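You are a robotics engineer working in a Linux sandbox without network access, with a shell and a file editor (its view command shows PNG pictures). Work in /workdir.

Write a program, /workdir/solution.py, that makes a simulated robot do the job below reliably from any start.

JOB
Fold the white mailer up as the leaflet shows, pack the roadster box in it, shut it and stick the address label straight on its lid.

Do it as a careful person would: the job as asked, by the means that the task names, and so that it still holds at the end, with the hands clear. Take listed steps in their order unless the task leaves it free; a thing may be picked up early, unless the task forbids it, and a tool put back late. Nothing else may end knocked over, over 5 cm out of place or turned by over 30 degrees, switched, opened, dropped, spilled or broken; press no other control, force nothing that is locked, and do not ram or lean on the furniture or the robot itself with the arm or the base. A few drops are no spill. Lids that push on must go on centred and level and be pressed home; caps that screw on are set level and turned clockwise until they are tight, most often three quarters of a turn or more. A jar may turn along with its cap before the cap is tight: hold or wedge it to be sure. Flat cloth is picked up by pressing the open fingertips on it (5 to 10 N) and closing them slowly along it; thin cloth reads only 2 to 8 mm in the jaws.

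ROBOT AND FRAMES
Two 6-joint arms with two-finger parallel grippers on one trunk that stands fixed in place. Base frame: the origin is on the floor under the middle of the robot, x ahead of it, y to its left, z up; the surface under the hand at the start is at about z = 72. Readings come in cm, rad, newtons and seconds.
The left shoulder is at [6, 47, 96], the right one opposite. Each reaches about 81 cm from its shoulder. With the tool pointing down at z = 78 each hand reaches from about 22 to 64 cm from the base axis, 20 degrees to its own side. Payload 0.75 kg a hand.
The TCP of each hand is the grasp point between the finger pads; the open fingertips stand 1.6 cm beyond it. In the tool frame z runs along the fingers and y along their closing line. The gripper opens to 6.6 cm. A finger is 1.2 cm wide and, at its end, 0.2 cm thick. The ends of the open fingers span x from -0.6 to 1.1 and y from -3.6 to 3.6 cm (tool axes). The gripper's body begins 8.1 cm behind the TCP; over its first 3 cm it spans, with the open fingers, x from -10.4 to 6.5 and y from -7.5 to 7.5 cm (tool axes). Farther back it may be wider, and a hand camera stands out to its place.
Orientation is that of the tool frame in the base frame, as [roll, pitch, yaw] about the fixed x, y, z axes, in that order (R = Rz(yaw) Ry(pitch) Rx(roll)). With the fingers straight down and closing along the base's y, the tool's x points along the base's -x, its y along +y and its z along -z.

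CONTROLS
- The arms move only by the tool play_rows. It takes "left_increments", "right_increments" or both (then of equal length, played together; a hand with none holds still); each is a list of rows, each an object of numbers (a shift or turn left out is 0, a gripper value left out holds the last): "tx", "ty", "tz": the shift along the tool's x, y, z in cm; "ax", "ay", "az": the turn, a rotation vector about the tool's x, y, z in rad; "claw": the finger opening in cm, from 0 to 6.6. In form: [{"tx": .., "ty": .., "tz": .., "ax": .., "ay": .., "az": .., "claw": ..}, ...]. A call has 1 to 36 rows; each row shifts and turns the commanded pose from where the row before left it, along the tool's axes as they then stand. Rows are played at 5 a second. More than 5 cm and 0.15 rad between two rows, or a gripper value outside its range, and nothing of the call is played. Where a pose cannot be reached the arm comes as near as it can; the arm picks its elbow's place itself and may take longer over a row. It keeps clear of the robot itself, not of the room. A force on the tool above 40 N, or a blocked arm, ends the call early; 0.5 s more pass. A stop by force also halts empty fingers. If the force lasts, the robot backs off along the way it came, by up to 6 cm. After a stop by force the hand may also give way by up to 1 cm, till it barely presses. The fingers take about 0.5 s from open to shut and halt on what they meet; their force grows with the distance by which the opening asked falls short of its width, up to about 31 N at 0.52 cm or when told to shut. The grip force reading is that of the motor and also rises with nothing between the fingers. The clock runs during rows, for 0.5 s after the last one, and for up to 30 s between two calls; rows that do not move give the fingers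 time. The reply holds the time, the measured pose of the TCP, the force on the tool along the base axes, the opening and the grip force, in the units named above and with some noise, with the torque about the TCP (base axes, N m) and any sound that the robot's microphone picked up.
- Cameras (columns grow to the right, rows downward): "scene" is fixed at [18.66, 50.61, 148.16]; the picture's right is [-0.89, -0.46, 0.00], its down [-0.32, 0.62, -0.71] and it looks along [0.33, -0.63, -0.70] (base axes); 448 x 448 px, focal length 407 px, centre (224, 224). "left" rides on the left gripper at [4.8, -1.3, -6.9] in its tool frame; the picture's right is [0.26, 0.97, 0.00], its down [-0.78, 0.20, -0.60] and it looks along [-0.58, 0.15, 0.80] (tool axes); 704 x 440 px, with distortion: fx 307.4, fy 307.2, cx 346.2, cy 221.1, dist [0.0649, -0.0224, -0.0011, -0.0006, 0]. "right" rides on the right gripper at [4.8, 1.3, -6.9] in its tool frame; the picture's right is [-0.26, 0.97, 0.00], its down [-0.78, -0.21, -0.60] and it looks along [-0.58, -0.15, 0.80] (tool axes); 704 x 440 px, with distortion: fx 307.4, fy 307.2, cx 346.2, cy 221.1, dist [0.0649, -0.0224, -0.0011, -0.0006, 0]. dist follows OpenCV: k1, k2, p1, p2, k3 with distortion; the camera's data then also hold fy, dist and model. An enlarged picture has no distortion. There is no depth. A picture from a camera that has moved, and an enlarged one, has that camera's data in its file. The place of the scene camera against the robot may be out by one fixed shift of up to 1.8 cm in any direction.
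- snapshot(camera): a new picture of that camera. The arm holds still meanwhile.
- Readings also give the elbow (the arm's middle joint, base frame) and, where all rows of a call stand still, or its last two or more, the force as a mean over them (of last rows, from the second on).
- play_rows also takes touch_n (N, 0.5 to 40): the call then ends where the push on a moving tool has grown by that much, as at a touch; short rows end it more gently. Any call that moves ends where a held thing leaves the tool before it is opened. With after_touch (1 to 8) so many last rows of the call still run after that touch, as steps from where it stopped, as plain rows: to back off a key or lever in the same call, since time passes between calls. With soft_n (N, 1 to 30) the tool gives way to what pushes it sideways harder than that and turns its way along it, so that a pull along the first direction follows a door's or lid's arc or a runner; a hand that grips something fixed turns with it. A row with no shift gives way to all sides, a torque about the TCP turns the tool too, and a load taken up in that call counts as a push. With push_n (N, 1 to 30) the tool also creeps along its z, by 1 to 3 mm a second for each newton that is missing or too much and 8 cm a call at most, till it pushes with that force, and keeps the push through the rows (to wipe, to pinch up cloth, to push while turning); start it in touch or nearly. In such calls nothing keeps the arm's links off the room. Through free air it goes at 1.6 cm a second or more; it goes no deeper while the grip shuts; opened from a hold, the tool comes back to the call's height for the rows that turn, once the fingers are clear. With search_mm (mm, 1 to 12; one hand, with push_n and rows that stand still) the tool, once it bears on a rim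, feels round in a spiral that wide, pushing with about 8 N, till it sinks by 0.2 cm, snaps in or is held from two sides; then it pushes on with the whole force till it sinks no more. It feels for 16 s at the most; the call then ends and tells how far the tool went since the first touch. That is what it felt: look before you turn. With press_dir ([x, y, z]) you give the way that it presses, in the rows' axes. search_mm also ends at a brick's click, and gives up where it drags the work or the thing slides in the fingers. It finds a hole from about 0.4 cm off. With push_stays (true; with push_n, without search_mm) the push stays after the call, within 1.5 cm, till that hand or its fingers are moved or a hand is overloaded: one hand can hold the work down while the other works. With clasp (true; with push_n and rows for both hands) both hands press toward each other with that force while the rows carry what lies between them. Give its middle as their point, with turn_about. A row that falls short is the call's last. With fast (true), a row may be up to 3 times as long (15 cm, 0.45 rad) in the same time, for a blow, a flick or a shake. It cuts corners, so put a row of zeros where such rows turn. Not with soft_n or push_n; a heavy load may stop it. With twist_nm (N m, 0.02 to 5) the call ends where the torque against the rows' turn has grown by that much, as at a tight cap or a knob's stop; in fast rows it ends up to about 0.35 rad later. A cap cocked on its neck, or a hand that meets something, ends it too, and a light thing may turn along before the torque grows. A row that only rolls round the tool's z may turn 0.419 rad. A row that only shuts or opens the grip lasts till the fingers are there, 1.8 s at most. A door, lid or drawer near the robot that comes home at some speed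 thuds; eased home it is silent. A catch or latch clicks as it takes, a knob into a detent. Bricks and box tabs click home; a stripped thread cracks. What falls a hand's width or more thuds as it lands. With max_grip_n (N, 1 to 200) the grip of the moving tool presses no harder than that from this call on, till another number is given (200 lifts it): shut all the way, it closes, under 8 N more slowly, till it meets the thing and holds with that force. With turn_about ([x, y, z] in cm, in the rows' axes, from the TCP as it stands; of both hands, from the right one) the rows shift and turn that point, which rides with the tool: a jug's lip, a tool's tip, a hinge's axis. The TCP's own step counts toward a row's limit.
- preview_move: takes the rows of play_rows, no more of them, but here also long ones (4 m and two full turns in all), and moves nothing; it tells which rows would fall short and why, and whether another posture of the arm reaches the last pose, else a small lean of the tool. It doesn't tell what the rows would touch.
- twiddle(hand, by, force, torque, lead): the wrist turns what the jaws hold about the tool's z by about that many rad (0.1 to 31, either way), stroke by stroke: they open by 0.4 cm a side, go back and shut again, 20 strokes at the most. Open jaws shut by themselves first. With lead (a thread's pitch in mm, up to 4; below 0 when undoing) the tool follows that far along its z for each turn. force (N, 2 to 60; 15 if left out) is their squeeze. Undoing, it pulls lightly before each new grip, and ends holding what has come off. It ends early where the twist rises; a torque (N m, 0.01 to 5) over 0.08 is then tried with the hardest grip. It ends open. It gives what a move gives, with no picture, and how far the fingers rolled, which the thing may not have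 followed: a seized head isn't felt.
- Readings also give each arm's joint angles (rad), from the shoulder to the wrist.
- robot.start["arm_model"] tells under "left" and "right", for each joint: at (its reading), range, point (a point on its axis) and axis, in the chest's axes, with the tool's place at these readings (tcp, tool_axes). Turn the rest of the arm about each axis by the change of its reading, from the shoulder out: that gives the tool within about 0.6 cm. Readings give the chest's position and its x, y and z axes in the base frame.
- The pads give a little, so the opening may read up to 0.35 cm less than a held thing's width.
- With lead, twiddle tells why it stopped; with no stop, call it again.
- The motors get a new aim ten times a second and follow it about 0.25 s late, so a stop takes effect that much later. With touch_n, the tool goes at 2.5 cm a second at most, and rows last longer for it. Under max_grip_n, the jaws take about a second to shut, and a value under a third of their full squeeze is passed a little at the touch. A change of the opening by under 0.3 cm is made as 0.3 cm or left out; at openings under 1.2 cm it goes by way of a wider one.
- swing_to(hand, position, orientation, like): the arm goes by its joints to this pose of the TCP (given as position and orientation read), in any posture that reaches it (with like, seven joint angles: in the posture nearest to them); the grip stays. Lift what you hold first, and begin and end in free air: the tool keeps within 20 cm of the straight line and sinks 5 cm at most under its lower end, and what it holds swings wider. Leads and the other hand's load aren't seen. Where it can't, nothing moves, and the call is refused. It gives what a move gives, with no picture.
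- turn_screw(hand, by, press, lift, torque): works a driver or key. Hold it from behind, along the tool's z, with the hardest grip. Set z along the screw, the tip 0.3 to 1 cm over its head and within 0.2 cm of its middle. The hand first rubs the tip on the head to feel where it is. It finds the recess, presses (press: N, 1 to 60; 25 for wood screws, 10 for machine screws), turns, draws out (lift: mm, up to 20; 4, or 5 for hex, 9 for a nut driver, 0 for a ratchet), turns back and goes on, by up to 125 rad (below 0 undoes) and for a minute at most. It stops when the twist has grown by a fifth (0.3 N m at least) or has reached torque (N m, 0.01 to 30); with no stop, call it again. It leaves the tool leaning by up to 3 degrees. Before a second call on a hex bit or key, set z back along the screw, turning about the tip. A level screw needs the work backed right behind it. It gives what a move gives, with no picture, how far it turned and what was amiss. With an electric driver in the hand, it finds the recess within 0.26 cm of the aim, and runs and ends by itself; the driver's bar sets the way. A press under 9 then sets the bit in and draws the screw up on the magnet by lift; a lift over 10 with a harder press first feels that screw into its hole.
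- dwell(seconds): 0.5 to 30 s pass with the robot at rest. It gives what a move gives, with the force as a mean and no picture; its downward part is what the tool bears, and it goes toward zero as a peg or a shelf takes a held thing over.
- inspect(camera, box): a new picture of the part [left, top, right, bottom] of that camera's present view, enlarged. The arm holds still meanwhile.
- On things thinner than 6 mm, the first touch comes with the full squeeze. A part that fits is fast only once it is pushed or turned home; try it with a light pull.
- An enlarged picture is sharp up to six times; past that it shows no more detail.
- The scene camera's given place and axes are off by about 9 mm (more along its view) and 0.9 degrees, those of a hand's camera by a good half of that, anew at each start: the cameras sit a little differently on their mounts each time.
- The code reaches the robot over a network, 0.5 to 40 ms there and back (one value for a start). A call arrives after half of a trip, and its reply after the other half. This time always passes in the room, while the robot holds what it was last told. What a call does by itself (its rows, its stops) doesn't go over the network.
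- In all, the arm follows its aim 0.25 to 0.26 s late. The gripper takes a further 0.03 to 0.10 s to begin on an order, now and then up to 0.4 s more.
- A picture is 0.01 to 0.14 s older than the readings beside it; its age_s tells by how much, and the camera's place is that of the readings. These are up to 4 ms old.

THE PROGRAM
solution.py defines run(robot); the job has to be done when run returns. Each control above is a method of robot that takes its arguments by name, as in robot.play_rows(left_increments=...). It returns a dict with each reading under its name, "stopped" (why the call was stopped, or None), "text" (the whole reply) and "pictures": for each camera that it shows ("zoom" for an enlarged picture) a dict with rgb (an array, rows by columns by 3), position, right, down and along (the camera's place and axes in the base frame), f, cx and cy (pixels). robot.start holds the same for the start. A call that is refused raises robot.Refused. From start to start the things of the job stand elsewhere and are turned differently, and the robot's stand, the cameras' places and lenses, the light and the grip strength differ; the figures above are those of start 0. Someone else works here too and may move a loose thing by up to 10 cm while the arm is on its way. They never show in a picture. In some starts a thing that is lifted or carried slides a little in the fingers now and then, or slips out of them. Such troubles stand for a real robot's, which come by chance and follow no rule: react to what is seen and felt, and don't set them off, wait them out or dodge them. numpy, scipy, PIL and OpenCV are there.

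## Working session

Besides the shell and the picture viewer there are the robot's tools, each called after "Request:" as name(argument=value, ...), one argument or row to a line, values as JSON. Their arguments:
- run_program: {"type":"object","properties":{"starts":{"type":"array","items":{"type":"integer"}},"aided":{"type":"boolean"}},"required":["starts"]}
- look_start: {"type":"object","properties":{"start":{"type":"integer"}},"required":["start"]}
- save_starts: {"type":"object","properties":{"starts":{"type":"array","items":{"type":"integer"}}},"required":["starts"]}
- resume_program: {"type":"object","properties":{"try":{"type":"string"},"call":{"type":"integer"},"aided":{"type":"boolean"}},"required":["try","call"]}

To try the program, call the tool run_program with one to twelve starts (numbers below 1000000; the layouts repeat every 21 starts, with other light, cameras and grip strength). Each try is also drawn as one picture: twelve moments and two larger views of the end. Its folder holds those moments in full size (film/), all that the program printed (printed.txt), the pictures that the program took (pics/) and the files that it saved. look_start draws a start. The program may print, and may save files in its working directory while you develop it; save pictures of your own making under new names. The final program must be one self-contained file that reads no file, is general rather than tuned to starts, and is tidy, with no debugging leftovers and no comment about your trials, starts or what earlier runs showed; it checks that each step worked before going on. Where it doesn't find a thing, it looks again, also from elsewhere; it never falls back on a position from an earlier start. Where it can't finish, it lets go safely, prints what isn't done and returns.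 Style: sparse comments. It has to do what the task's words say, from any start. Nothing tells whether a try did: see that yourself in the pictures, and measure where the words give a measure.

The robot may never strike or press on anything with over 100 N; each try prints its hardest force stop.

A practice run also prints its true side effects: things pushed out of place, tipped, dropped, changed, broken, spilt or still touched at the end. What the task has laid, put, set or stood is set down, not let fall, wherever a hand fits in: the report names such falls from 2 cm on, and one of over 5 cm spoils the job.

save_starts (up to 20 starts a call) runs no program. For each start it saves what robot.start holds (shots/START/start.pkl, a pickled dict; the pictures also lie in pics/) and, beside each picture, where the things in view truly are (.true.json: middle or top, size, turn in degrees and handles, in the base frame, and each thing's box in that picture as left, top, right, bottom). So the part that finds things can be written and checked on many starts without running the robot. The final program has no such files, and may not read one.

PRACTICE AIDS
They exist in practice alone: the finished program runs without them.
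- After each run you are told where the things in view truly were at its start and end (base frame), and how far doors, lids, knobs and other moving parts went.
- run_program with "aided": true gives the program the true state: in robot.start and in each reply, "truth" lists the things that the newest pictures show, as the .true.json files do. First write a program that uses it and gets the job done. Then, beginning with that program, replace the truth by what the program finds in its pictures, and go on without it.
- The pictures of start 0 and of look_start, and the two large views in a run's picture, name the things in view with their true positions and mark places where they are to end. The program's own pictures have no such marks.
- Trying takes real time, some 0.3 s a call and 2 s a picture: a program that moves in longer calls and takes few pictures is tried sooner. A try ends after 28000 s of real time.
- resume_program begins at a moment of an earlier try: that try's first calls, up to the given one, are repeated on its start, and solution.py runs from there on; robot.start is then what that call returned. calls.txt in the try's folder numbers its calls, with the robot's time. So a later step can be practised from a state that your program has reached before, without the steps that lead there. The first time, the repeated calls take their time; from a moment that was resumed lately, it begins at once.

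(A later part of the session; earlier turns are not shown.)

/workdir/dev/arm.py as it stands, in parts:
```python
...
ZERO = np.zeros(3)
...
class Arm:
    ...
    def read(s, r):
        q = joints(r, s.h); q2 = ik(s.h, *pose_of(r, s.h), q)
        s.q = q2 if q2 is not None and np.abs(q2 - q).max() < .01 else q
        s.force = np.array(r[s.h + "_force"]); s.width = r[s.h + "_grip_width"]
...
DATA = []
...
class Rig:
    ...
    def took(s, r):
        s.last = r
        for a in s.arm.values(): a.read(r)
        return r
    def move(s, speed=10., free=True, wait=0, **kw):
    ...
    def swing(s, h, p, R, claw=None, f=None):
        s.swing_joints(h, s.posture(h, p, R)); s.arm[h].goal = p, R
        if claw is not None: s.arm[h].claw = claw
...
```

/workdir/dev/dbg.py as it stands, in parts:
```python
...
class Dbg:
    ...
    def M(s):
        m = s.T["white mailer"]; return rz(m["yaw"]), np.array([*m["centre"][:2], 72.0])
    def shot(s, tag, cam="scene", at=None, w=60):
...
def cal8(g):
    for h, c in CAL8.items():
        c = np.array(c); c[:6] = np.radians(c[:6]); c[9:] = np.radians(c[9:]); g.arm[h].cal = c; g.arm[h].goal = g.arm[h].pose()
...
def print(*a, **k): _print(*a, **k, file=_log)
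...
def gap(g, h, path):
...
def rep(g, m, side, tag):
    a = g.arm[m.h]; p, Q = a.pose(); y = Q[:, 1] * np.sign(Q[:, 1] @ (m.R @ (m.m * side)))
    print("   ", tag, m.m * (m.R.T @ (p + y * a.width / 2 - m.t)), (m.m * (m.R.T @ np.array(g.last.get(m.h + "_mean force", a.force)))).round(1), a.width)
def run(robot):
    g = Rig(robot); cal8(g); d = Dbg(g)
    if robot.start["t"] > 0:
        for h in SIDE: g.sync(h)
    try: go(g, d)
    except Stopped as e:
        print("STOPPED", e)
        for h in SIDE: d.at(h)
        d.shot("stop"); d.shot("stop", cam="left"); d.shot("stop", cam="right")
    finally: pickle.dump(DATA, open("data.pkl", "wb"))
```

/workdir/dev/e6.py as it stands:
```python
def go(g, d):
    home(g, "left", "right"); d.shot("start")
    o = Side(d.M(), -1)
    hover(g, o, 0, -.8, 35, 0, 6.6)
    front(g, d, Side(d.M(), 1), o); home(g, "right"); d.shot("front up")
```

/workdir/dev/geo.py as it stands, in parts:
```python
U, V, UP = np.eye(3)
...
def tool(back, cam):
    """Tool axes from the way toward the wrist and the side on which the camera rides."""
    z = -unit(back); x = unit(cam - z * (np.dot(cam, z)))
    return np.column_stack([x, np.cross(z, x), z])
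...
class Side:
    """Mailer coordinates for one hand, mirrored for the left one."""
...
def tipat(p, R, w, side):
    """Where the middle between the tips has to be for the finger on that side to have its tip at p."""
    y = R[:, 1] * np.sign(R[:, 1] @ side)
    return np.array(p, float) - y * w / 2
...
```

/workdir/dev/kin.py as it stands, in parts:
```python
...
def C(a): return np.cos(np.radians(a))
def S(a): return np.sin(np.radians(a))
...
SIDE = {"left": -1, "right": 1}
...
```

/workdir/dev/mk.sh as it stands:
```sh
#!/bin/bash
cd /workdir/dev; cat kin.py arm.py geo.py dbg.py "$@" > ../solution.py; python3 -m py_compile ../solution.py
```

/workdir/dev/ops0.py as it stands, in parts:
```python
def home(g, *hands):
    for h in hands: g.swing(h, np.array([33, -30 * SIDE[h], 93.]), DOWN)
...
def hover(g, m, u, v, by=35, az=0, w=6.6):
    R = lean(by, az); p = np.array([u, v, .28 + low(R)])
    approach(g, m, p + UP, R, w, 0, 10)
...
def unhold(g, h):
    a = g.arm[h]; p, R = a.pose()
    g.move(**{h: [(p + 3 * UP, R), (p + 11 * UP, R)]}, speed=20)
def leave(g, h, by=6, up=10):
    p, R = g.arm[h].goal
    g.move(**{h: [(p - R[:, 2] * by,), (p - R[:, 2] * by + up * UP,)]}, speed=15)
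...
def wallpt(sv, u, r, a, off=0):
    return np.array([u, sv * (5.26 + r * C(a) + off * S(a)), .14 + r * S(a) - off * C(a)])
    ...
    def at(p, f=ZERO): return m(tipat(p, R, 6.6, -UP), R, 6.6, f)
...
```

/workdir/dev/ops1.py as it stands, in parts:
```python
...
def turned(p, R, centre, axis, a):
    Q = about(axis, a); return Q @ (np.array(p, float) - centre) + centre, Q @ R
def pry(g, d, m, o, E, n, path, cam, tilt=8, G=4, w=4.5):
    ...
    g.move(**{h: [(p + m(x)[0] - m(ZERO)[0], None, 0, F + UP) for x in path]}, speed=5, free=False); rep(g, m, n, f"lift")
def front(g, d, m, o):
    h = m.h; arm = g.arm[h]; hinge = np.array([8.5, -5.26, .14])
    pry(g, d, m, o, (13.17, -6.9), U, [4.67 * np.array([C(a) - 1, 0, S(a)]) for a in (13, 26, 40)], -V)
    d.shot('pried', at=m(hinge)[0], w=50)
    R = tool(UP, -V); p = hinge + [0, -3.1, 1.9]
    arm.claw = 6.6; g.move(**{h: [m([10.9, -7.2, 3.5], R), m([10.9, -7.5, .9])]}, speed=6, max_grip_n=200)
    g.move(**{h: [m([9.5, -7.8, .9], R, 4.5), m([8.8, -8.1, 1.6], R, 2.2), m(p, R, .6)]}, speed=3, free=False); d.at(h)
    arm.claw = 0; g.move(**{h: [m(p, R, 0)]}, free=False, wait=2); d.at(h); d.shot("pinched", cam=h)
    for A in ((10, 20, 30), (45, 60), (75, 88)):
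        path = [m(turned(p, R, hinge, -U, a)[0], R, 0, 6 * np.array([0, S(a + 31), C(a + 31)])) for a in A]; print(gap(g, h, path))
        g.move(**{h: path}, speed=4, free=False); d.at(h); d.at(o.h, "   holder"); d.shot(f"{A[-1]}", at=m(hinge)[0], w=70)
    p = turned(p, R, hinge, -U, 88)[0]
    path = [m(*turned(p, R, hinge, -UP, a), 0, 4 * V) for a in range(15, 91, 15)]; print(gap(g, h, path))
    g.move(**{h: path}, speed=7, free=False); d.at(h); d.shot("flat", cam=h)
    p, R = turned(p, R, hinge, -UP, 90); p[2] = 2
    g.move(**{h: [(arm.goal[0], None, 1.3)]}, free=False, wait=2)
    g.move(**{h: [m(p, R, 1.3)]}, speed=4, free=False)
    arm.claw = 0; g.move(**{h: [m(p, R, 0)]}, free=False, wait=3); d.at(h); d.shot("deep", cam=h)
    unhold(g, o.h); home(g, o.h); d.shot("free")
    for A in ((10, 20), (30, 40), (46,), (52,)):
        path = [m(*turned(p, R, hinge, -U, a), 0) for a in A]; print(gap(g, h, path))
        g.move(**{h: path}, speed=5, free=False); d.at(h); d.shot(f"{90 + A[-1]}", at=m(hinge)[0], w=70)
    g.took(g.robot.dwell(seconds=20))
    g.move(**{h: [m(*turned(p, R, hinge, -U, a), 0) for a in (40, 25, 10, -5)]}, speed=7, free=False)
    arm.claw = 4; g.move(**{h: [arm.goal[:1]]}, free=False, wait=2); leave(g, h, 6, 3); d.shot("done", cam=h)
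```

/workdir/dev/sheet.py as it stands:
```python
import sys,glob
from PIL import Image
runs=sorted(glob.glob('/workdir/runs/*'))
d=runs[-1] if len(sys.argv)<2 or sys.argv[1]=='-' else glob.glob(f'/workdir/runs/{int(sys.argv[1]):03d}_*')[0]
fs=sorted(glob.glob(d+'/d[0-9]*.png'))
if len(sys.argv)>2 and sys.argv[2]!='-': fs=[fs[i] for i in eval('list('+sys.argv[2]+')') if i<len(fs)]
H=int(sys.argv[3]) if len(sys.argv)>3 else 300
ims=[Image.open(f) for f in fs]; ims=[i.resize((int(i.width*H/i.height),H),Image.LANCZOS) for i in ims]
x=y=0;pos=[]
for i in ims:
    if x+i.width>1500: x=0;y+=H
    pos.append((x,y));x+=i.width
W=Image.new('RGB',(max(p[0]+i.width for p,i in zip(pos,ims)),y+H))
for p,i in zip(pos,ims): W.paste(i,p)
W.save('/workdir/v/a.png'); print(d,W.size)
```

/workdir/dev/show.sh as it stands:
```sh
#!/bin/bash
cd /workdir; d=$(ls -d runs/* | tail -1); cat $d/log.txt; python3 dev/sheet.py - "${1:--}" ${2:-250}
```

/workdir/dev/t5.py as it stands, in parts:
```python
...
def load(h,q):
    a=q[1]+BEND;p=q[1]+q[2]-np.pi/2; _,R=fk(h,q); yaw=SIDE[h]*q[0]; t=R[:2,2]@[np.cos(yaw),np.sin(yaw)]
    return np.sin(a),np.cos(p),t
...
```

Request:
run_program(
  starts=[8],
  aided=true,
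)

```text
start 8: the program ran to its end; ended at 23 s after 19 calls; force stops 1, the hardest at 40 N; side effects: parcel is still touched; parcel right front ear is still touched; picture: runs/039_start8/film.png
truly, at the start (base frame, cm): white mailer middle [37.9, -1.5, 72.1], turned -85.0 degrees; roadster box middle [53.6, 31.9, 73.7], turned 41.0 degrees; white mailer inside top [38.3, -1.5, 72.3], turned -85.0 degrees; address label middle [52.9, -34.6, 79.5], turned -79.0 degrees; white mailer left outer wall middle [36.9, 9.7, 72.1], turned to -0.0 degrees (shut 90.0, open 0.0); white mailer left wall top middle [36.6, 12.4, 72.1], turned to 0.0 degrees (shut 90.0, open 0.0); white mailer left front ear middle [29.4, 8.5, 72.1], turned to -0.0 degrees (shut 90.0, open 0.0); white mailer left inner wall middle [36.4, 15.1, 72.1], turned to 0.0 degrees (shut 90.0, open 0.0); white mailer left back ear middle [44.4, 9.9, 72.1], turned to 0.0 degrees (shut 90.0, open 0.0); white mailer right front ear middle [31.3, -12.9, 72.1], turned to -0.0 degrees (shut 90.0, open 0.0); white mailer front wall middle [30.3, -2.2, 72.1], turned to 0.0 degrees (shut 90.0, open 0.0); white mailer right outer wall middle [38.9, -12.7, 72.1], turned to -0.0 degrees (shut 90.0, open 0.0); white mailer right wall top middle [39.1, -15.4, 72.1], turned to 0.0 degrees (shut 90.0, open 0.0); white mailer right inner wall middle [39.4, -18.1, 72.1], turned to 0.0 degrees (shut 90.0, open 0.0); white mailer back wall middle [45.5, -0.8, 72.1], turned to -0.0 degrees (shut 90.0, open 0.0); white mailer left lid wing middle [52.2, 9.2, 72.1], turned to 0.0 degrees (shut 90.0, open 0.0)
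truly, at the end (base frame, cm): white mailer middle [38.0, -1.1, 72.1], turned -86.0 degrees; roadster box middle [53.6, 31.9, 73.7], turned 41.0 degrees; white mailer inside top [38.4, -1.0, 72.3], turned -86.0 degrees; address label middle [52.9, -34.6, 79.5], turned -79.0 degrees; white mailer right front ear middle [31.3, -12.3, 72.8], turned to 16.1 degrees (shut 90.0, open 0.0); white mailer front wall middle [30.4, -1.6, 72.1], turned to 0.0 degrees (shut 90.0, open 0.0); white mailer right outer wall middle [38.8, -12.3, 72.2], turned to 0.7 degrees (shut 90.0, open 0.0); white mailer right wall top middle [39.0, -15.0, 72.2], turned to 0.0 degrees (shut 90.0, open 0.0); white mailer back wall middle [45.6, -0.5, 72.2], turned to 0.0 degrees (shut 90.0, open 0.0); white mailer right inner wall middle [39.2, -17.7, 72.3], turned to -0.0 degrees (shut 90.0, open 0.0); white mailer left outer wall middle [37.1, 10.1, 72.2], turned to 0.2 degrees (shut 90.0, open 0.0); white mailer left front ear middle [29.7, 9.1, 72.2], turned to 0.1 degrees (shut 90.0, open 0.0); white mailer left back ear middle [44.7, 10.2, 72.2], turned to 0.1 degrees (shut 90.0, open 0.0); white mailer right back ear middle [46.3, -11.2, 72.2], turned to 0.0 degrees (shut 90.0, open 0.0); white mailer lid middle [53.1, 0.1, 72.2], turned to -0.0 degrees (shut 90.0, open 0.0); white mailer left lid wing middle [52.5, 9.5, 72.2], turned to 0.0 degrees (shut 90.0, open 0.0)
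truly, parts that move: white mailer left outer wall turns from 90 (shut) to 0 (open) degrees: -0 at the start, -0 to 0.2 on the way, 0.2 at the end; white mailer left wall top turns from 90 (shut) to 0 (open) degrees: 0 at the start, 0 to 0 on the way, -0 at the end; white mailer left front ear turns from 90 (shut) to 0 (open) degrees: -0 at the start, -0 to 0.1 on the way, 0.1 at the end; white mailer left inner wall turns from 90 (shut) to 0 (open) degrees: 0 at the start, 0 to 0 on the way, 0 at the end; white mailer left back ear turns from 90 (shut) to 0 (open) degrees: 0 at the start, 0 to 0.1 on the way, 0.1 at the end; white mailer right front ear turns from 90 (shut) to 0 (open) degrees: -0 at the start, -0 to 45.2 on the way, 16.1 at the end; white mailer front wall turns from 90 (shut) to 0 (open) degrees: 0 at the start, 0 to 0.4 on the way, 0 at the end; white mailer right outer wall turns from 90 (shut) to 0 (open) degrees: -0 at the start, -0 to 0.7 on the way, 0.7 at the end
```

```bash
cd /workdir; dev/show.sh
```

```text
[0] start:  M=[37.9, -1.5, 72.1] -85.0 t0
gap 3.4 body z 8.2 q4..6 [0.2 0.6 0.6] [0.2 0.6 0.6]
    land [13.72 -7.06  0.17] [ 1.9 -1.   2.6] 4.51
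    holder l tip [-0.04 -0.68  0.59] err [-0.    0.07 -0.03] F [ 1.5 -1.5 15.6] w 6.61
    push [13.27 -7.07  0.2 ] [ 7.2 -4.3  4.6] 3.88
    lift [11.88 -7.05  3.61] [ 8.  -4.6  2.2] 3.67
[1] pried: RFE=45 M=[37.9, -1.5, 72.1] -85.0 t0
STOPPED stopped in row 4 (left hand): the force on the tool passed its limit at 40 N (the readings are from after the stop); the commanded pose is now the measured one
     l tip [-0.09 -0.6   0.67] err [-0.05  0.16  0.05] F [ 0.6  1.2 -0.2] w 6.61
     r tip [10.92 -7.62  0.79] err [ 0.02 -0.12 -0.11] F [0.3 1.1 5.5] w 3.5
[2] stop: RFE=16 ROW=1 M=[38.0, -1.1, 72.1] -86.0 t0
[3] stop: RFE=16 ROW=1 M=[38.0, -1.1, 72.1] -86.0 t0
[4] stop: RFE=16 ROW=1 M=[38.0, -1.1, 72.1] -86.0 t0
/workdir/runs/039_start8 (1150, 500)
```

```bash
cd /workdir/dev; python3 - <<'E'
s=open('ops1.py').read()
s=s.replace("for a in (13, 26, 40)], -V)","for a in (13, 26, 40, 55, 72)], -V)")
a=s.index('    arm.claw = 6.6; g.move(**{h: [m([10.9'); b=s.index('    arm.claw = 0; g.move(**{h: [m(p, R, 0)]}')
s=s[:a]+'''    def edge(a, w, z=None): return m([8.85 + 4.67 * C(a) - w / 2, np.interp(a, [35, 90], [-7.6, -8.3]), z or max(.7, 4.67 * S(a) - 2.6)], R, w)
    g.move(**{h: [edge(45, 5, 4.4), edge(10, 5.6, 4), edge(10, 5.6, .8)]}, speed=7, max_grip_n=200)
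    g.move(**{h: [edge(33, 5), edge(45, 4.4), edge(60, 3.4), edge(75, 2.2), m(p, R, .8)]}, speed=3, free=False); d.at(h)
'''+s[b:]
open('ops1.py','w').write(s)
E
./mk.sh ops0.py ops1.py e6.py
```

```text
(no output)
```

Request:
run_program(
  starts=[8],
  aided=true,
)

```text
start 8: the program ran to its end; ended at 33 s after 28 calls; force stops 0; side effects: parcel front is still touched; parcel right front ear is still touched; picture: runs/040_start8/film.png
truly, at the start (base frame, cm): white mailer middle [37.9, -1.5, 72.1], turned -85.0 degrees; roadster box middle [53.6, 31.9, 73.7], turned 41.0 degrees; white mailer inside top [38.3, -1.5, 72.3], turned -85.0 degrees; address label middle [52.9, -34.6, 79.5], turned -79.0 degrees; white mailer left outer wall middle [36.9, 9.7, 72.1], turned to -0.0 degrees (shut 90.0, open 0.0); white mailer left wall top middle [36.6, 12.4, 72.1], turned to 0.0 degrees (shut 90.0, open 0.0); white mailer left front ear middle [29.4, 8.5, 72.1], turned to -0.0 degrees (shut 90.0, open 0.0); white mailer left inner wall middle [36.4, 15.1, 72.1], turned to 0.0 degrees (shut 90.0, open 0.0); white mailer left back ear middle [44.4, 9.9, 72.1], turned to 0.0 degrees (shut 90.0, open 0.0); white mailer right front ear middle [31.3, -12.9, 72.1], turned to -0.0 degrees (shut 90.0, open 0.0); white mailer front wall middle [30.3, -2.2, 72.1], turned to 0.0 degrees (shut 90.0, open 0.0); white mailer right outer wall middle [38.9, -12.7, 72.1], turned to -0.0 degrees (shut 90.0, open 0.0); white mailer right wall top middle [39.1, -15.4, 72.1], turned to 0.0 degrees (shut 90.0, open 0.0); white mailer right inner wall middle [39.4, -18.1, 72.1], turned to 0.0 degrees (shut 90.0, open 0.0); white mailer back wall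 middle [45.5, -0.8, 72.1], turned to -0.0 degrees (shut 90.0, open 0.0); white mailer left lid wing middle [52.2, 9.2, 72.1], turned to 0.0 degrees (shut 90.0, open 0.0)
truly, at the end (base frame, cm): white mailer middle [40.8, -2.5, 72.1], turned -94.0 degrees; roadster box middle [53.6, 31.9, 73.7], turned 41.0 degrees; white mailer inside top [41.2, -2.6, 72.3], turned -94.0 degrees; address label middle [52.9, -34.6, 79.5], turned -79.0 degrees; white mailer right front ear middle [33.3, -10.9, 74.8], turned to 83.0 degrees (shut 90.0, open 0.0); white mailer front wall middle [33.2, -2.1, 72.7], turned to 12.6 degrees (shut 90.0, open 0.0); white mailer right outer wall middle [40.1, -13.8, 72.2], turned to 0.0 degrees (shut 90.0, open 0.0); white mailer right wall top middle [39.9, -16.5, 72.2], turned to -0.0 degrees (shut 90.0, open 0.0); white mailer left outer wall middle [41.5, 8.7, 72.2], turned to 0.7 degrees (shut 90.0, open 0.0); white mailer left front ear middle [34.0, 8.6, 72.6], turned to 0.7 degrees (shut 90.0, open 0.0); white mailer back wall middle [48.4, -3.0, 72.2], turned to 0.1 degrees (shut 90.0, open 0.0); white mailer right inner wall middle [39.7, -19.2, 72.2], turned to -0.0 degrees (shut 90.0, open 0.0); white mailer left wall top middle [41.7, 11.4, 72.2], turned to -0.2 degrees (shut 90.0, open 0.0); white mailer left back ear middle [49.0, 7.7, 72.2], turned to 1.2 degrees (shut 90.0, open 0.0); white mailer left inner wall middle [41.8, 14.1, 72.2], turned to -0.0 degrees (shut 90.0, open 0.0); white mailer right back ear middle [47.6, -13.7, 72.2], turned to 0.0 degrees (shut 90.0, open 0.0)
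truly, parts that move: white mailer left outer wall turns from 90 (shut) to 0 (open) degrees: -0 at the start, -0 to 1.4 on the way, 0.7 at the end; white mailer left wall top turns from 90 (shut) to 0 (open) degrees: 0 at the start, -0.2 to 0 on the way, -0.2 at the end; white mailer left front ear turns from 90 (shut) to 0 (open) degrees: -0 at the start, -0 to 0.8 on the way, 0.7 at the end; white mailer left inner wall turns from 90 (shut) to 0 (open) degrees: 0 at the start, 0 to 0 on the way, -0 at the end; white mailer left back ear turns from 90 (shut) to 0 (open) degrees: 0 at the start, 0 to 1.4 on the way, 1.2 at the end; white mailer right front ear turns from 90 (shut) to 0 (open) degrees: -0 at the start, -0 to 90.7 on the way, 83 at the end; white mailer front wall turns from 90 (shut) to 0 (open) degrees: 0 at the start, 0 to 12.6 on the way, 12.6 at the end; white mailer right outer wall turns from 90 (shut) to 0 (open) degrees: -0 at the start, -0 to 0.4 on the way, 0 at the end
```

```bash
cd /workdir; dev/show.sh
```

```text
[0] start:  M=[37.9, -1.5, 72.1] -85.0 t0
gap 3.4 body z 8.2 q4..6 [0.2 0.6 0.6] [0.2 0.6 0.6]
    land [13.76 -7.01  0.17] [ 2.5 -1.8  1.2] 4.51
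    holder l tip [ 0.01 -0.62  0.6 ] err [-0.03  0.12 -0.02] F [ 0.8  0.1 18.6] w 6.61
    push [13.31 -6.99  0.17] [10.5 -5.8  5.8] 3.67
    lift [ 8.68 -7.05  5.12] [ 4.7 -3.8  0.9] 2.31
[1] pried: RFE=31 M=[37.9, -1.5, 72.1] -85.0 t0
     r tip [ 8.53 -8.05  2.58] err [0.03 0.31 0.54] F [ 4.  -2.2 -0.7] w 0.84
     r tip [ 8.43 -8.06  2.59] err [-0.07  0.3   0.55] F [ 3.2 -0.6  5. ] w 0.17
[2] pinched: RFE=89 M=[37.9, -1.4, 72.1] -85.0 t0
gap 0.5 body z 10.0 q4..6 [-0.   0.8  0.9] [-0.   0.8  0.9]
     r tip [ 8.84 -7.08  3.36] err [ 0.24 -0.07  0.02] F [  2.8  -8.2 -12.4] w 0.17
       holder l tip [ 0.09 -0.3   0.77] err [-0.05  0.46  0.15] F [ 1.3  1.3 21.4] w 6.61
[3] 30: FW=7 LBE=1 LFE=1 LOW=1 RFE=89 M=[38.2, -1.5, 72.3] -83.0 t1
gap 0.4 body z 11.2 q4..6 [-0.   0.8  0.9] [-0.   0.9  0.9]
     r tip [ 8.67 -6.11  3.18] err [ 0.39 -0.36 -0.6 ] F [  6.3 -13.   -3.9] w 0.21
       holder l tip [-0.38  0.02  0.64] err [-0.36  1.06  0.02] F [ 1.2  6.5 14.8] w 6.58
[4] 60: FW=10 LBE=1 LFE=1 LOW=1 RFE=90 M=[39.0, -1.1, 72.2] -79.0 t0
gap 0.3 body z 10.8 q4..6 [-0.   0.9  0.8] [-0.   0.9  0.8]
     r tip [ 8.59 -6.28  3.11] err [ 0.31 -0.78 -0.19] F [  8.8 -18.9   7.2] w 0.28
       holder l tip [-0.33 -0.44  0.59] err [-0.48  1.46 -0.03] F [-0.6  8.  15.8] w 6.51
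[5] 88: FW=10 LBE=1 LFE=1 LOW=1 RFE=91 M=[39.6, -0.6, 72.1] -75.0 t0
gap 0.2 body z 10.8 q4..6 [-0.   0.8  1.1] [-0.   0.9  2.4]
STOPPED stopped in row 13 (right hand): the arm was blocked; the commanded pose is now the measured one
     l tip [ 0.07 -0.95  0.72] err [-0.27  1.66  0.09] F [2.3 2.9 4.4] w 6.58
     r tip [ 8.39 -8.9   3.2 ] err [ 0.19 -2.13 -0.1 ] F [ 1.2 -5.3  1.2] w 1.29
[6] stop: FW=12 LBE=1 LFE=1 LOW=1 RFE=82 M=[40.6, -2.4, 72.1] -92.0 t0
[7] stop: FW=12 LBE=1 LFE=1 LOW=1 RFE=83 M=[40.7, -2.4, 72.1] -93.0 t0
[8] stop: FW=12 LBE=1 LFE=1 LOW=1 RFE=83 M=[40.8, -2.5, 72.1] -94.0 t0
/workdir/runs/040_start8 (1400, 500)
```

```bash
cd /workdir; python3 dev/sheet.py - "[1,2,3,4,5,7,8]" 380
```

```text
/workdir/runs/040_start8 (1368, 1140)
```

View /workdir/v/a.png

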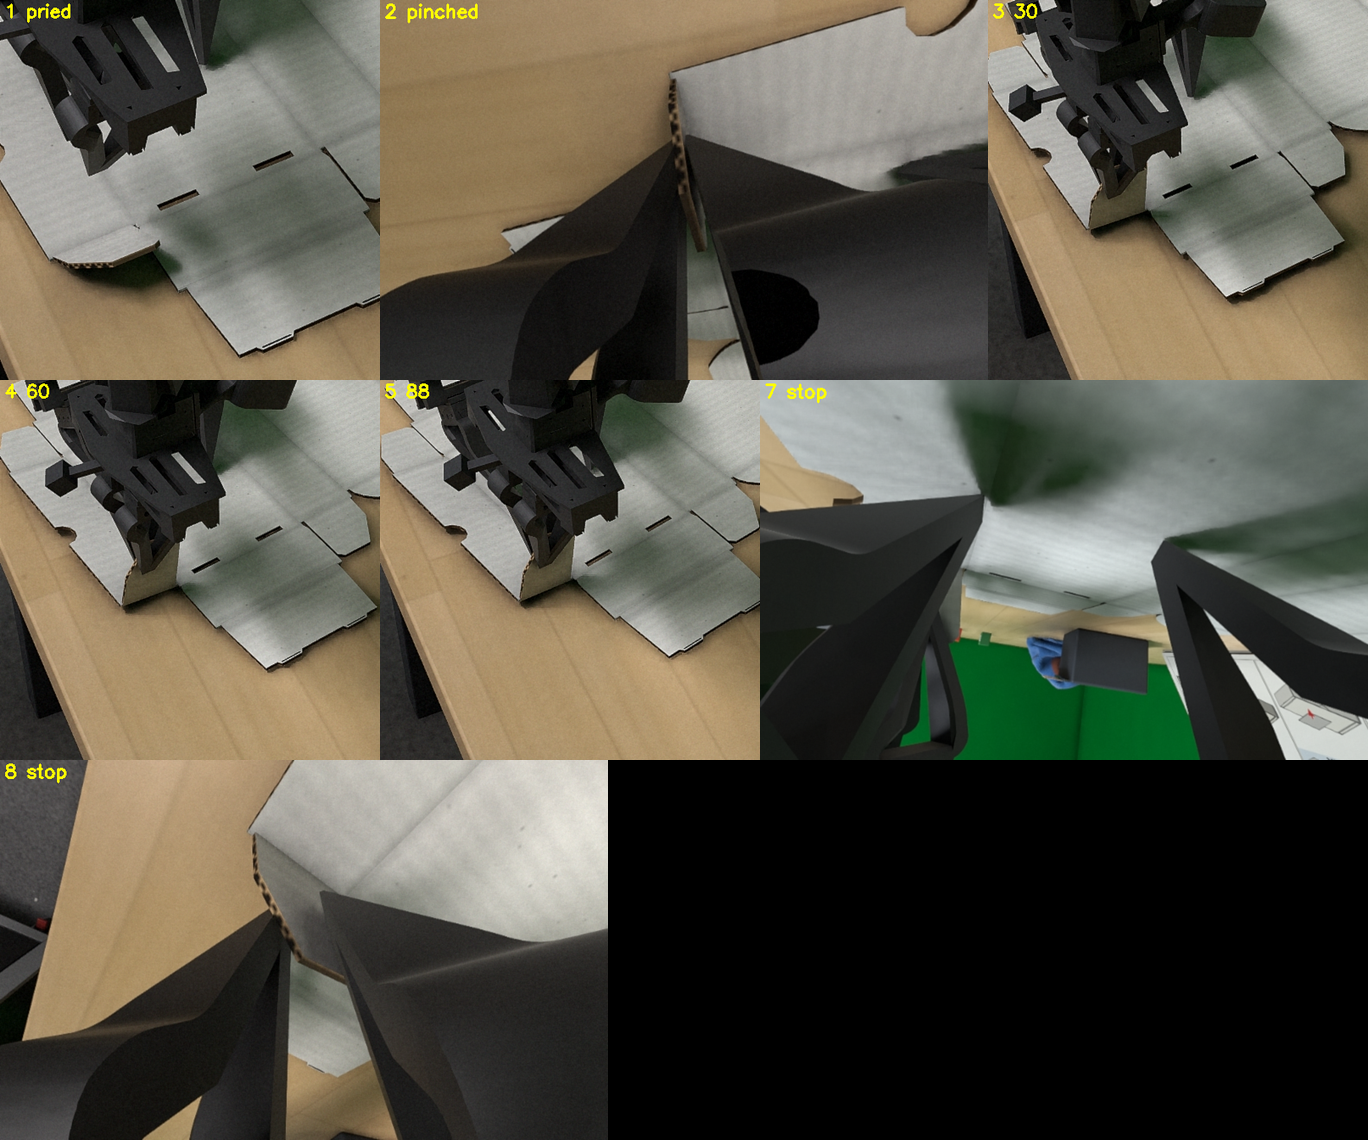

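```bash
cd /workdir/dev; python3 - <<'E'
s=open('ops1.py').read()
s=s[:s.index('def front')]+'''def rod(g, d, m, o, sv, top):
    h = m.h; arm = g.arm[h]
    pry(g, d, m, o, (13.17, 6.9 * sv), U, [4.67 * np.array([C(a) - 1, 0, S(a)]) for a in (13, 26, 40)], -V)
    d.shot('pried', at=m([10, 7 * sv, 0])[0], w=50)
    p = arm.goal[0]; out = m(U)[0] - m(ZERO)[0]
    arm.claw = 6.6; g.move(**{h: [(p + out + UP,), (p + 3 * out + 3 * UP,)]}, max_grip_n=200, free=False)
    R = tool([C(33), 0, S(33)], -V)
    def at(p, f=ZERO): return m(tipat(p, R, 6.6, -UP), R, 6.6, f)
    def arc(a, F=0, u=7.3):
        r = np.interp(a, [10, 35], [3.5, 3.9])
        return at(wallpt(sv, u, r, a, .14) + [0, sv * .6, 0], F * np.array([0, -sv * S(a), C(a)]))
    g.swing(h, *at([16, sv * 8.4, 4])[:3]); g.move(**{h: [at([14.3, sv * 8.5, .8])]}, speed=8)
    g.move(**{h: [at([13.3, sv * 8.6, .55]), at([11, sv * 9.3, .5])]}, speed=4); rep(g, m, -UP, "low")
    path = [at([9, sv * 9.3, .5]), arc(11, 4, 8.5), arc(16, 6, 7.8), arc(22, 7, 7)] + [arc(a, 7) for a in np.linspace(35, top, 4)]; print(gap(g, h, path))
    g.move(**{h: path}, speed=4, free=False); d.at(h); d.shot("rod", w=90)
    g.move(**{h: [arc(a) for a in np.linspace(top, top / 2 - 8, 4)[1:]]}, speed=6, free=False)
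    leave(g, h, 7, 5)
def front(g, d, m, o):
    h = m.h; arm = g.arm[h]; hinge = np.array([8.5, -5.26, .14])
    rod(g, d, m, o, -1, 82); d.shot("up", w=90)
    R = tool(UP, -U); p = np.array([10.3, -5.26, 1.9])
    def edge(a, w, z=None): return m([10.3, -5.6 - 4.5 * C(a) + w / 2, z or max(.8, 4.5 * S(a) - 2.6)], R, w)
    g.swing(h, *edge(10, 6, 8)[:3])
    path = [edge(10, 6, .9)]; print(gap(g, h, path)); g.move(**{h: path}, speed=7); d.shot("over", cam=h)
    g.move(**{h: [edge(35, 5.5), edge(48, 4.6), edge(60, 3.8), edge(75, 2.8), m(p, R, 1.6)]}, speed=3, free=False); d.at(h)
    arm.claw = 0; g.move(**{h: [m(p, R, 0)]}, free=False, wait=2); d.at(h); d.shot("pinched", cam=h)
    unhold(g, o.h); home(g, o.h); d.shot("free")
    for A in ((10, 20), (30, 40), (46,), (52,)):
        path = [m(*turned(p, R, hinge, -U, a), 0) for a in A]; print(gap(g, h, path))
        g.move(**{h: path}, speed=5, free=False); d.at(h); d.shot(f"{90 + A[-1]}", at=m(hinge)[0], w=70)
    g.took(g.robot.dwell(seconds=20))
    g.move(**{h: [m(*turned(p, R, hinge, -U, a), 0) for a in (40, 25, 10, -5)]}, speed=7, free=False)
    arm.claw = 4; g.move(**{h: [arm.goal[:1]]}, free=False, wait=2); leave(g, h, 6, 3); d.shot("done", cam=h)
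'''
open('ops1.py','w').write(s)
E
sed -i 's/hover(g, o, 0, -.8, 35, 0, 6.6)/hover(g, o, 0, 0, 35, 0, 6.6)/' e6.py
./mk.sh ops0.py ops1.py e6.py
```

```text
(no output)
```

Request:
run_program(
  starts=[8],
  aided=true,
)

```text
start 8: the program ran to its end; ended at 40 s after 30 calls; force stops 1, the hardest at 40 N; side effects: parcel is still touched; parcel right front ear is still touched; picture: runs/041_start8/film.png
truly, at the start (base frame, cm): white mailer middle [37.9, -1.5, 72.1], turned -85.0 degrees; roadster box middle [53.6, 31.9, 73.7], turned 41.0 degrees; white mailer inside top [38.3, -1.5, 72.3], turned -85.0 degrees; address label middle [52.9, -34.6, 79.5], turned -79.0 degrees; white mailer left outer wall middle [36.9, 9.7, 72.1], turned to -0.0 degrees (shut 90.0, open 0.0); white mailer left wall top middle [36.6, 12.4, 72.1], turned to 0.0 degrees (shut 90.0, open 0.0); white mailer left front ear middle [29.4, 8.5, 72.1], turned to -0.0 degrees (shut 90.0, open 0.0); white mailer left inner wall middle [36.4, 15.1, 72.1], turned to 0.0 degrees (shut 90.0, open 0.0); white mailer left back ear middle [44.4, 9.9, 72.1], turned to 0.0 degrees (shut 90.0, open 0.0); white mailer right front ear middle [31.3, -12.9, 72.1], turned to -0.0 degrees (shut 90.0, open 0.0); white mailer front wall middle [30.3, -2.2, 72.1], turned to 0.0 degrees (shut 90.0, open 0.0); white mailer right outer wall middle [38.9, -12.7, 72.1], turned to -0.0 degrees (shut 90.0, open 0.0); white mailer right wall top middle [39.1, -15.4, 72.1], turned to 0.0 degrees (shut 90.0, open 0.0); white mailer right inner wall middle [39.4, -18.1, 72.1], turned to 0.0 degrees (shut 90.0, open 0.0); white mailer back wall middle [45.5, -0.8, 72.1], turned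 to -0.0 degrees (shut 90.0, open 0.0); white mailer left lid wing middle [52.2, 9.2, 72.1], turned to 0.0 degrees (shut 90.0, open 0.0)
truly, at the end (base frame, cm): white mailer middle [38.2, -1.3, 72.1], turned -85.0 degrees; roadster box middle [53.6, 31.9, 73.7], turned 41.0 degrees; white mailer inside top [38.6, -1.2, 72.3], turned -85.0 degrees; address label middle [52.9, -34.6, 79.5], turned -79.0 degrees; white mailer right front ear middle [32.7, -12.5, 74.1], turned to 13.1 degrees (shut 90.0, open 0.0); white mailer right outer wall middle [39.3, -12.5, 72.2], turned to 0.0 degrees (shut 90.0, open 0.0); white mailer front wall middle [31.3, -1.9, 73.8], turned to 43.7 degrees (shut 90.0, open 0.0); white mailer back wall middle [45.9, -0.5, 72.2], turned to 0.0 degrees (shut 90.0, open 0.0); white mailer right wall top middle [39.5, -15.2, 72.2], turned to -0.0 degrees (shut 90.0, open 0.0); white mailer right inner wall middle [39.8, -17.8, 72.2], turned to -0.0 degrees (shut 90.0, open 0.0); white mailer left outer wall middle [37.2, 9.9, 72.2], turned to 1.0 degrees (shut 90.0, open 0.0); white mailer left front ear middle [30.4, 8.8, 73.7], turned to 0.0 degrees (shut 90.0, open 0.0); white mailer left back ear middle [44.7, 10.2, 72.2], turned to 0.0 degrees (shut 90.0, open 0.0); white mailer left wall top middle [36.9, 12.7, 72.2], turned to -0.0 degrees (shut 90.0, open 0.0); white mailer right back ear middle [46.7, -11.2, 72.2], turned to 0.0 degrees (shut 90.0, open 0.0); white mailer lid middle [53.3, 0.2, 72.2], turned to -0.0 degrees (shut 90.0, open 0.0)
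truly, parts that move: white mailer left outer wall turns from 90 (shut) to 0 (open) degrees: -0 at the start, -0 to 1 on the way, 1 at the end; white mailer left wall top turns from 90 (shut) to 0 (open) degrees: 0 at the start, 0 to 0 on the way, -0 at the end; white mailer left front ear turns from 90 (shut) to 0 (open) degrees: -0 at the start, -0 to -0 on the way, 0 at the end; white mailer left inner wall turns from 90 (shut) to 0 (open) degrees: 0 at the start, 0 to 0 on the way, -0 at the end; white mailer left back ear turns from 90 (shut) to 0 (open) degrees: 0 at the start, 0 to 0 on the way, 0 at the end; white mailer right front ear turns from 90 (shut) to 0 (open) degrees: -0 at the start, -0 to 45.6 on the way, 13.1 at the end; white mailer front wall turns from 90 (shut) to 0 (open) degrees: 0 at the start, 0 to 79.1 on the way, 43.7 at the end; white mailer right outer wall turns from 90 (shut) to 0 (open) degrees: -0 at the start, -0 to -0 on the way, 0 at the end
```

```bash
cd /workdir; dev/show.sh
```

```text
[0] start:  M=[37.9, -1.5, 72.1] -85.0 t0
gap 3.6 body z 8.2 q4..6 [0.2 0.6 0.6] [0.2 0.6 0.6]
    land [13.61 -6.98  0.18] [ 1.2 -0.7  0.9] 4.48
    holder l tip [-0.07  0.2   0.58] err [ 0.02  0.15 -0.04] F [ 1.7 -0.2 17.7] w 6.58
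    push [13.27 -7.02  0.2 ] [ 9.4 -5.5  4. ] 3.88
    lift [11.89 -7.01  3.64] [ 7.7 -4.1  1.9] 3.88
[1] pried: RFE=46 M=[37.9, -1.5, 72.1] -85.0 t0
    low [11.   -9.39  0.43] [ 2.  -2.4  2.5] 6.58
gap 4.3 body z 1.5 q4..6 [ 1.8  0.8 -1.3] [ 2.   0.9 -1. ]
     r tip [ 6.15 -6.03  5.75] err [ 0.65  0.51 -1.  ] F [ 5.7 -8.6 -5.3] w 6.61
[2] rod: FW=79 LOW=1 RFE=36 M=[38.2, -1.2, 72.1] -85.0 t0
[3] up: FW=38 LOW=1 RFE=19 M=[38.2, -1.2, 72.1] -85.0 t0
gap 3.9 body z 8.4 q4..6 [-0.   0.7  2.4] [-0.   0.7  2.4]
[4] over: FW=38 LOW=1 RFE=19 M=[38.2, -1.2, 72.1] -85.0 t0
STOPPED stopped in row 5 (left hand): the force on the tool passed its limit at 40 N (the readings are from after the stop); the commanded pose is now the measured one
     l tip [-0.01  0.24  0.62] err [-0.2   0.51 -0.  ] F [-1.6  1.   5.1] w 6.61
     r tip [10.51 -6.6   1.1 ] err [-0.06  0.76  0.2 ] F [-1.3  1.6  0.6] w 3.15
[5] stop: FW=44 LOW=1 RFE=13 M=[38.2, -1.2, 72.1] -85.0 t0
[6] stop: FW=44 LOW=1 RFE=13 M=[38.2, -1.3, 72.1] -85.0 t0
[7] stop: FW=44 LOW=1 RFE=13 M=[38.2, -1.3, 72.1] -85.0 t0
/workdir/runs/041_start8 (1400, 500)
```

```bash
cd /workdir/dev; python3 - <<'E'
s=open('dbg.py').read()
s=s[:s.index('def run(robot)')]+'''class Count:
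    def __init__(s, robot): s.r = robot; s.n = 0; s.start = robot.start; s.Refused = robot.Refused
    def __getattr__(s, k):
        def call(**kw):
            r = getattr(s.r, k)(**kw); s.n += 1; return r
        return call
def stages(g, d, *steps):
    on = RESUME is None; marks = {}
    for name, f in steps:
        on = on or name == RESUME["name"]
        if not on: continue
        marks[name] = dict(name=name, n=g.robot.n, arms={h: dict(a.__dict__) for h, a in g.arm.items()}, T=dict(d.T), sc={k: v for k, v in d.sc.items() if k != "rgb"}, keep=dict(d.keep))
        marks[name] = pickle.loads(pickle.dumps(marks[name])); pickle.dump(marks, open("marks.pkl", "wb")); print(f"== {name} @{g.robot.n}")
        f()
def run(robot):
    g = Rig(Count(robot)); cal8(g); d = Dbg(g); d.keep = {}
    if RESUME:
        for h, a in g.arm.items(): a.__dict__.update(RESUME["arms"][h])
        d.T, d.sc, g.robot.n, d.keep = RESUME["T"], RESUME["sc"], RESUME["n"], RESUME["keep"]
    try: go(g, d)
    except Stopped as e:
        print("STOPPED", e)
        for h in SIDE: d.at(h)
        d.shot("stop"); d.shot("stop", cam="left"); d.shot("stop", cam="right")
    finally: pickle.dump(DATA, open("data.pkl", "wb"))
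'''
open('dbg.py','w').write(s)
E
cat > mk.sh <<'E'
#!/bin/bash
cd /workdir/dev; cat kin.py arm.py geo.py dbg.py "$@" > ../solution.py
python3 - <<'P'
import os,glob,pickle,base64
f=os.environ.get("FROM")
if f:
    n,name=f.split(":"); d=glob.glob(f"/workdir/runs/{int(n):03d}_*")[0]; m=pickle.load(open(d+"/marks.pkl","rb"))[name]
    t=f"RESUME = pickle.loads(__import__('base64').b64decode({base64.b64encode(pickle.dumps(m))!r}))\n"; print("try",os.path.basename(d),"call",m["n"])
else: t="RESUME = None\n"
open("/workdir/solution.py","a").write(t)
P
python3 -m py_compile ../solution.py
E
python3 - <<'E'
s=open('/workdir/dev/ops1.py').read()
s=s.replace('''    rod(g, d, m, o, -1, 82); d.shot("up", w=90)
''','')
s=s.replace('''    g.move(**{h: [edge(35, 5.5), edge(48, 4.6), edge(60, 3.8), edge(75, 2.8), m(p, R, 1.6)]}, speed=3, free=False); d.at(h)
''','''    for x in [edge(35, 5.5), edge(41, 5), edge(48, 4.6), edge(54, 4.2), edge(60, 3.8), edge(75, 2.8), m(p, R, 1.6)]:
        g.move(**{h: [x]}, speed=3, free=False); rep(g, m, -V, "outer"); d.at(o.h); d.shot("arc", cam=h)
''')
open('/workdir/dev/ops1.py','w').write(s)
E
cat > e6.py <<'E'
def go(g, d):
    L = lambda: Side(d.M(), -1); Rr = lambda: Side(d.M(), 1)
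    def a():
        home(g, "left", "right"); d.shot("start")
        hover(g, L(), 0, 0, 35, 0, 6.6); print(g.arm["left"].q)
        rod(g, d, Rr(), L(), -1, 88); d.shot("up", w=90)
    def b():
        front(g, d, Rr(), L()); home(g, "right"); d.shot("front up")
    stages(g, d, ("rod", a), ("pinch", b))
E
./mk.sh ops0.py ops1.py e6.py
```

```text
(no output)
```

Request:
run_program(
  starts=[8],
  aided=true,
)

```text
start 8: the program ran to its end; ended at 92 s after 60 calls; force stops 0; side effects: none; picture: runs/042_start8/film.png
truly, at the start (base frame, cm): white mailer middle [37.9, -1.5, 72.1], turned -85.0 degrees; roadster box middle [53.6, 31.9, 73.7], turned 41.0 degrees; white mailer inside top [38.3, -1.5, 72.3], turned -85.0 degrees; address label middle [52.9, -34.6, 79.5], turned -79.0 degrees; white mailer left outer wall middle [36.9, 9.7, 72.1], turned to -0.0 degrees (shut 90.0, open 0.0); white mailer left wall top middle [36.6, 12.4, 72.1], turned to 0.0 degrees (shut 90.0, open 0.0); white mailer left front ear middle [29.4, 8.5, 72.1], turned to -0.0 degrees (shut 90.0, open 0.0); white mailer left inner wall middle [36.4, 15.1, 72.1], turned to 0.0 degrees (shut 90.0, open 0.0); white mailer left back ear middle [44.4, 9.9, 72.1], turned to 0.0 degrees (shut 90.0, open 0.0); white mailer right front ear middle [31.3, -12.9, 72.1], turned to -0.0 degrees (shut 90.0, open 0.0); white mailer front wall middle [30.3, -2.2, 72.1], turned to 0.0 degrees (shut 90.0, open 0.0); white mailer right outer wall middle [38.9, -12.7, 72.1], turned to -0.0 degrees (shut 90.0, open 0.0); white mailer right wall top middle [39.1, -15.4, 72.1], turned to 0.0 degrees (shut 90.0, open 0.0); white mailer right inner wall middle [39.4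, -18.1, 72.1], turned to 0.0 degrees (shut 90.0, open 0.0); white mailer back wall middle [45.5, -0.8, 72.1], turned to -0.0 degrees (shut 90.0, open 0.0); white mailer left lid wing middle [52.2, 9.2, 72.1], turned to 0.0 degrees (shut 90.0, open 0.0)
truly, at the end (base frame, cm): white mailer middle [37.9, -1.0, 72.2], turned -81.0 degrees; roadster box middle [53.6, 31.9, 73.7], turned 41.0 degrees; white mailer inside top [38.3, -0.9, 72.3], turned -81.0 degrees; address label middle [52.9, -34.6, 79.5], turned -79.0 degrees; white mailer right inner wall middle [40.5, -17.4, 72.3], turned to 0.1 degrees (shut 90.0, open 0.0); white mailer right front ear middle [34.1, -12.5, 74.4], turned to 3.4 degrees (shut 90.0, open 0.0); white mailer left inner wall middle [35.2, 15.5, 72.2], turned to -0.0 degrees (shut 90.0, open 0.0); white mailer right wall top middle [40.1, -14.8, 72.2], turned to 1.0 degrees (shut 90.0, open 0.0); white mailer left wall top middle [35.7, 12.8, 72.2], turned to -0.0 degrees (shut 90.0, open 0.0); white mailer right outer wall middle [39.7, -12.1, 72.2], turned to 0.8 degrees (shut 90.0, open 0.0); white mailer left front ear middle [30.5, 8.7, 74.4], turned to -1.1 degrees (shut 90.0, open 0.0); white mailer left outer wall middle [36.1, 10.1, 72.2], turned to 0.6 degrees (shut 90.0, open 0.0); label feeder middle [57.1, -33.7, 75.7], turned -79.0 degrees; white mailer left back ear middle [43.6, 10.8, 72.2], turned to 0.5 degrees (shut 90.0, open 0.0); white mailer right back ear middle [47.0, -10.4, 72.2], turned to 1.3 degrees (shut 90.0, open 0.0); white mailer front wall middle [32.3, -1.9, 74.5], turned to 79.0 degrees (shut 90.0, open 0.0)
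truly, parts that move: white mailer left outer wall turns from 90 (shut) to 0 (open) degrees: -0 at the start, -0 to 0.6 on the way, 0.6 at the end; white mailer left wall top turns from 90 (shut) to 0 (open) degrees: 0 at the start, 0 to 0 on the way, -0 at the end; white mailer left front ear turns from 90 (shut) to 0 (open) degrees: -0 at the start, -1.1 to -0 on the way, -1.1 at the end; white mailer left inner wall turns from 90 (shut) to 0 (open) degrees: 0 at the start, 0 to 0 on the way, -0 at the end; white mailer left back ear turns from 90 (shut) to 0 (open) degrees: 0 at the start, 0 to 0.5 on the way, 0.5 at the end; white mailer right front ear turns from 90 (shut) to 0 (open) degrees: -0 at the start, -4.7 to 45 on the way, 3.4 at the end; white mailer front wall turns from 90 (shut) to 0 (open) degrees: 0 at the start, 0 to 135.1 on the way, 79 at the end; white mailer right outer wall turns from 90 (shut) to 0 (open) degrees: -0 at the start, -0 to 3.5 on the way, 0.8 at the end
```

```bash
cd /workdir; dev/show.sh
```

```text
== rod @0
[0] start:  M=[37.9, -1.5, 72.1] -85.0 t0
[ 0.82  0.81  1.53  1.03  0.47 -1.42]
gap 3.6 body z 8.2 q4..6 [0.2 0.6 0.6] [0.2 0.6 0.6]
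    land [13.8  -7.05  0.17] [ 2.  -1.1  2.1] 4.51
    holder l tip [0.07 0.11 0.59] err [-0.04  0.14 -0.04] F [-0.  -0.2 17.5] w 6.58
    push [13.3  -7.01  0.2 ] [ 9.6 -5.2  5.8] 3.67
    lift [11.97 -7.03  3.59] [ 7.5 -3.8  1.5] 3.67
[1] pried: RFE=45 M=[37.9, -1.5, 72.1] -85.0 t0
    low [11.05 -9.3   0.41] [ 2.5 -2.7  3. ] 6.54
gap 4.1 body z 1.5 q4..6 [ 1.8  0.8 -1.3] [ 2.   0.9 -1. ]
     r tip [ 6.14 -5.76  5.86] err [ 0.64  0.37 -0.94] F [  8.3 -11.   -2.3] w 6.61
[2] rod: FW=81 RFE=35 M=[38.4, -1.2, 72.1] -84.0 t0
[3] up: FW=39 RFE=19 M=[38.4, -1.2, 72.1] -84.0 t0
== pinch @23
gap 3.6 body z 8.4 q4..6 [-0.   0.7  2.4] [-0.   0.7  2.4]
[4] over: FW=39 RFE=19 M=[38.4, -1.2, 72.1] -84.0 t0
    outer [10.37 -9.22  0.76] [ 4.3 -4.2  1. ] 5.46
     l tip [0.04 0.06 0.58] err [-0.31  0.63 -0.05] F [-1.4  0.7 19.1] w 6.58
[5] arc: FW=39 RFE=19 M=[38.4, -1.2, 72.1] -84.0 t0
    outer [10.33 -8.88  0.76] [ 4.3 -4.2  1.8] 4.97
     l tip [0.05 0.07 0.58] err [-0.31  0.63 -0.04] F [-2.4  1.6 19.8] w 6.58
[6] arc: FW=39 RFE=19 M=[38.4, -1.2, 72.1] -84.0 t0
    outer [10.35 -8.59  0.77] [ 3.6 -3.7  1.7] 4.55
     l tip [0.05 0.07 0.58] err [-0.31  0.63 -0.04] F [-1.9  0.2 19.7] w 6.58
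[7] arc: FW=39 RFE=19 M=[38.4, -1.2, 72.1] -84.0 t0
    outer [10.33 -8.31  0.88] [ 1.6 -3.2 -2.3] 4.17
     l tip [0.05 0.07 0.58] err [-0.31  0.63 -0.04] F [-2.   0.4 20.2] w 6.58
[8] arc: FW=41 RFE=20 M=[38.4, -1.2, 72.1] -84.0 t0
    outer [10.34 -7.92  1.2 ] [ 0.2 -0.9 -4.5] 3.78
     l tip [0.05 0.07 0.58] err [-0.31  0.63 -0.04] F [-1.9  2.6 20. ] w 6.58
[9] arc: FW=47 RFE=24 M=[38.4, -1.2, 72.1] -84.0 t0
    outer [10.27 -7.    1.67] [ 2.4 -3.1 -4.2] 2.83
     l tip [0.04 0.07 0.58] err [-0.31  0.63 -0.04] F [-2.2  0.9 19.9] w 6.58
[10] arc: FW=60 RFE=30 M=[38.4, -1.2, 72.1] -84.0 t0
    outer [10.32 -6.06  1.94] [ 0.1 -1.  -4.6] 1.47
     l tip [0.04 0.07 0.58] err [-0.31  0.63 -0.04] F [-1.8  0.6 19.7] w 6.58
[11] arc: FW=74 RFE=21 M=[38.4, -1.2, 72.1] -84.0 t0
     r tip [10.31 -5.34  2.03] err [ 0.01 -0.08  0.13] F [ 2.4 -3.  -0.5] w 0.66
[12] pinched: FW=81 RFE=9 M=[38.4, -1.2, 72.1] -84.0 t0
[13] free: BW=1 FW=88 RFE=-2 M=[38.0, -0.7, 72.3] -80.0 t2
gap 31.0 body z 7.0 q4..6 [0.1 1.  2.2] [0.2 1.2 2.2]
     r tip [10.45 -4.85  2.01] err [-0.06  0.21  0.21] F [ 3.3 -5.1  2.1] w 0.17
[14] 110: BW=1 FW=108 LID=1 RBE=2 RFE=-3 RLW=1 ROW=2 M=[37.9, -0.8, 72.5] -79.0 t2
gap 31.4 body z 3.0 q4..6 [0.3 1.4 2.1] [0.4 1.7 2.1]
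     r tip [10.31 -4.45  1.71] err [-0.07  0.14  0.22] F [ 5.  -7.   2.8] w 0.17
[15] 130: FW=128 LID=1 RBE=3 RFE=-4 RLW=1 ROW=3 RWT=1 M=[37.9, -0.8, 72.8] -80.0 t4
gap 33.2 body z 1.7 q4..6 [0.4 1.8 2.1] [0.4 1.8 2.1]
     r tip [10.43 -4.18  1.58] err [-0.05  0.1   0.22] F [ 4.4 -8.2  4.3] w 0.17
[16] 136: FW=134 LID=1 RBE=3 RFE=-4 RLW=1 ROW=3 RWT=1 M=[37.8, -0.9, 72.9] -80.0 t4
gap 33.7 body z 0.4 q4..6 [0.5 2.  2.2] [0.5 2.  2.2]
     r tip [10.34 -4.07  1.61] err [-0.07 -0.02  0.38] F [ 5.3 -9.7  3.5] w 0.17
[17] 142: FW=134 LID=1 RBE=3 RFE=-4 RLW=1 ROW=3 RWT=1 M=[37.8, -0.9, 72.9] -80.0 t4
[18] done: FW=79 LFE=-1 LOW=1 RBE=1 RFE=3 RLW=1 ROW=1 RWT=1 M=[37.9, -1.0, 72.2] -81.0 t0
[19] front up: FW=79 LFE=-1 LOW=1 RBE=1 RFE=3 ROW=1 RWT=1 M=[37.9, -1.0, 72.2] -81.0 t0
/workdir/runs/042_start8 (1400, 1250)
```

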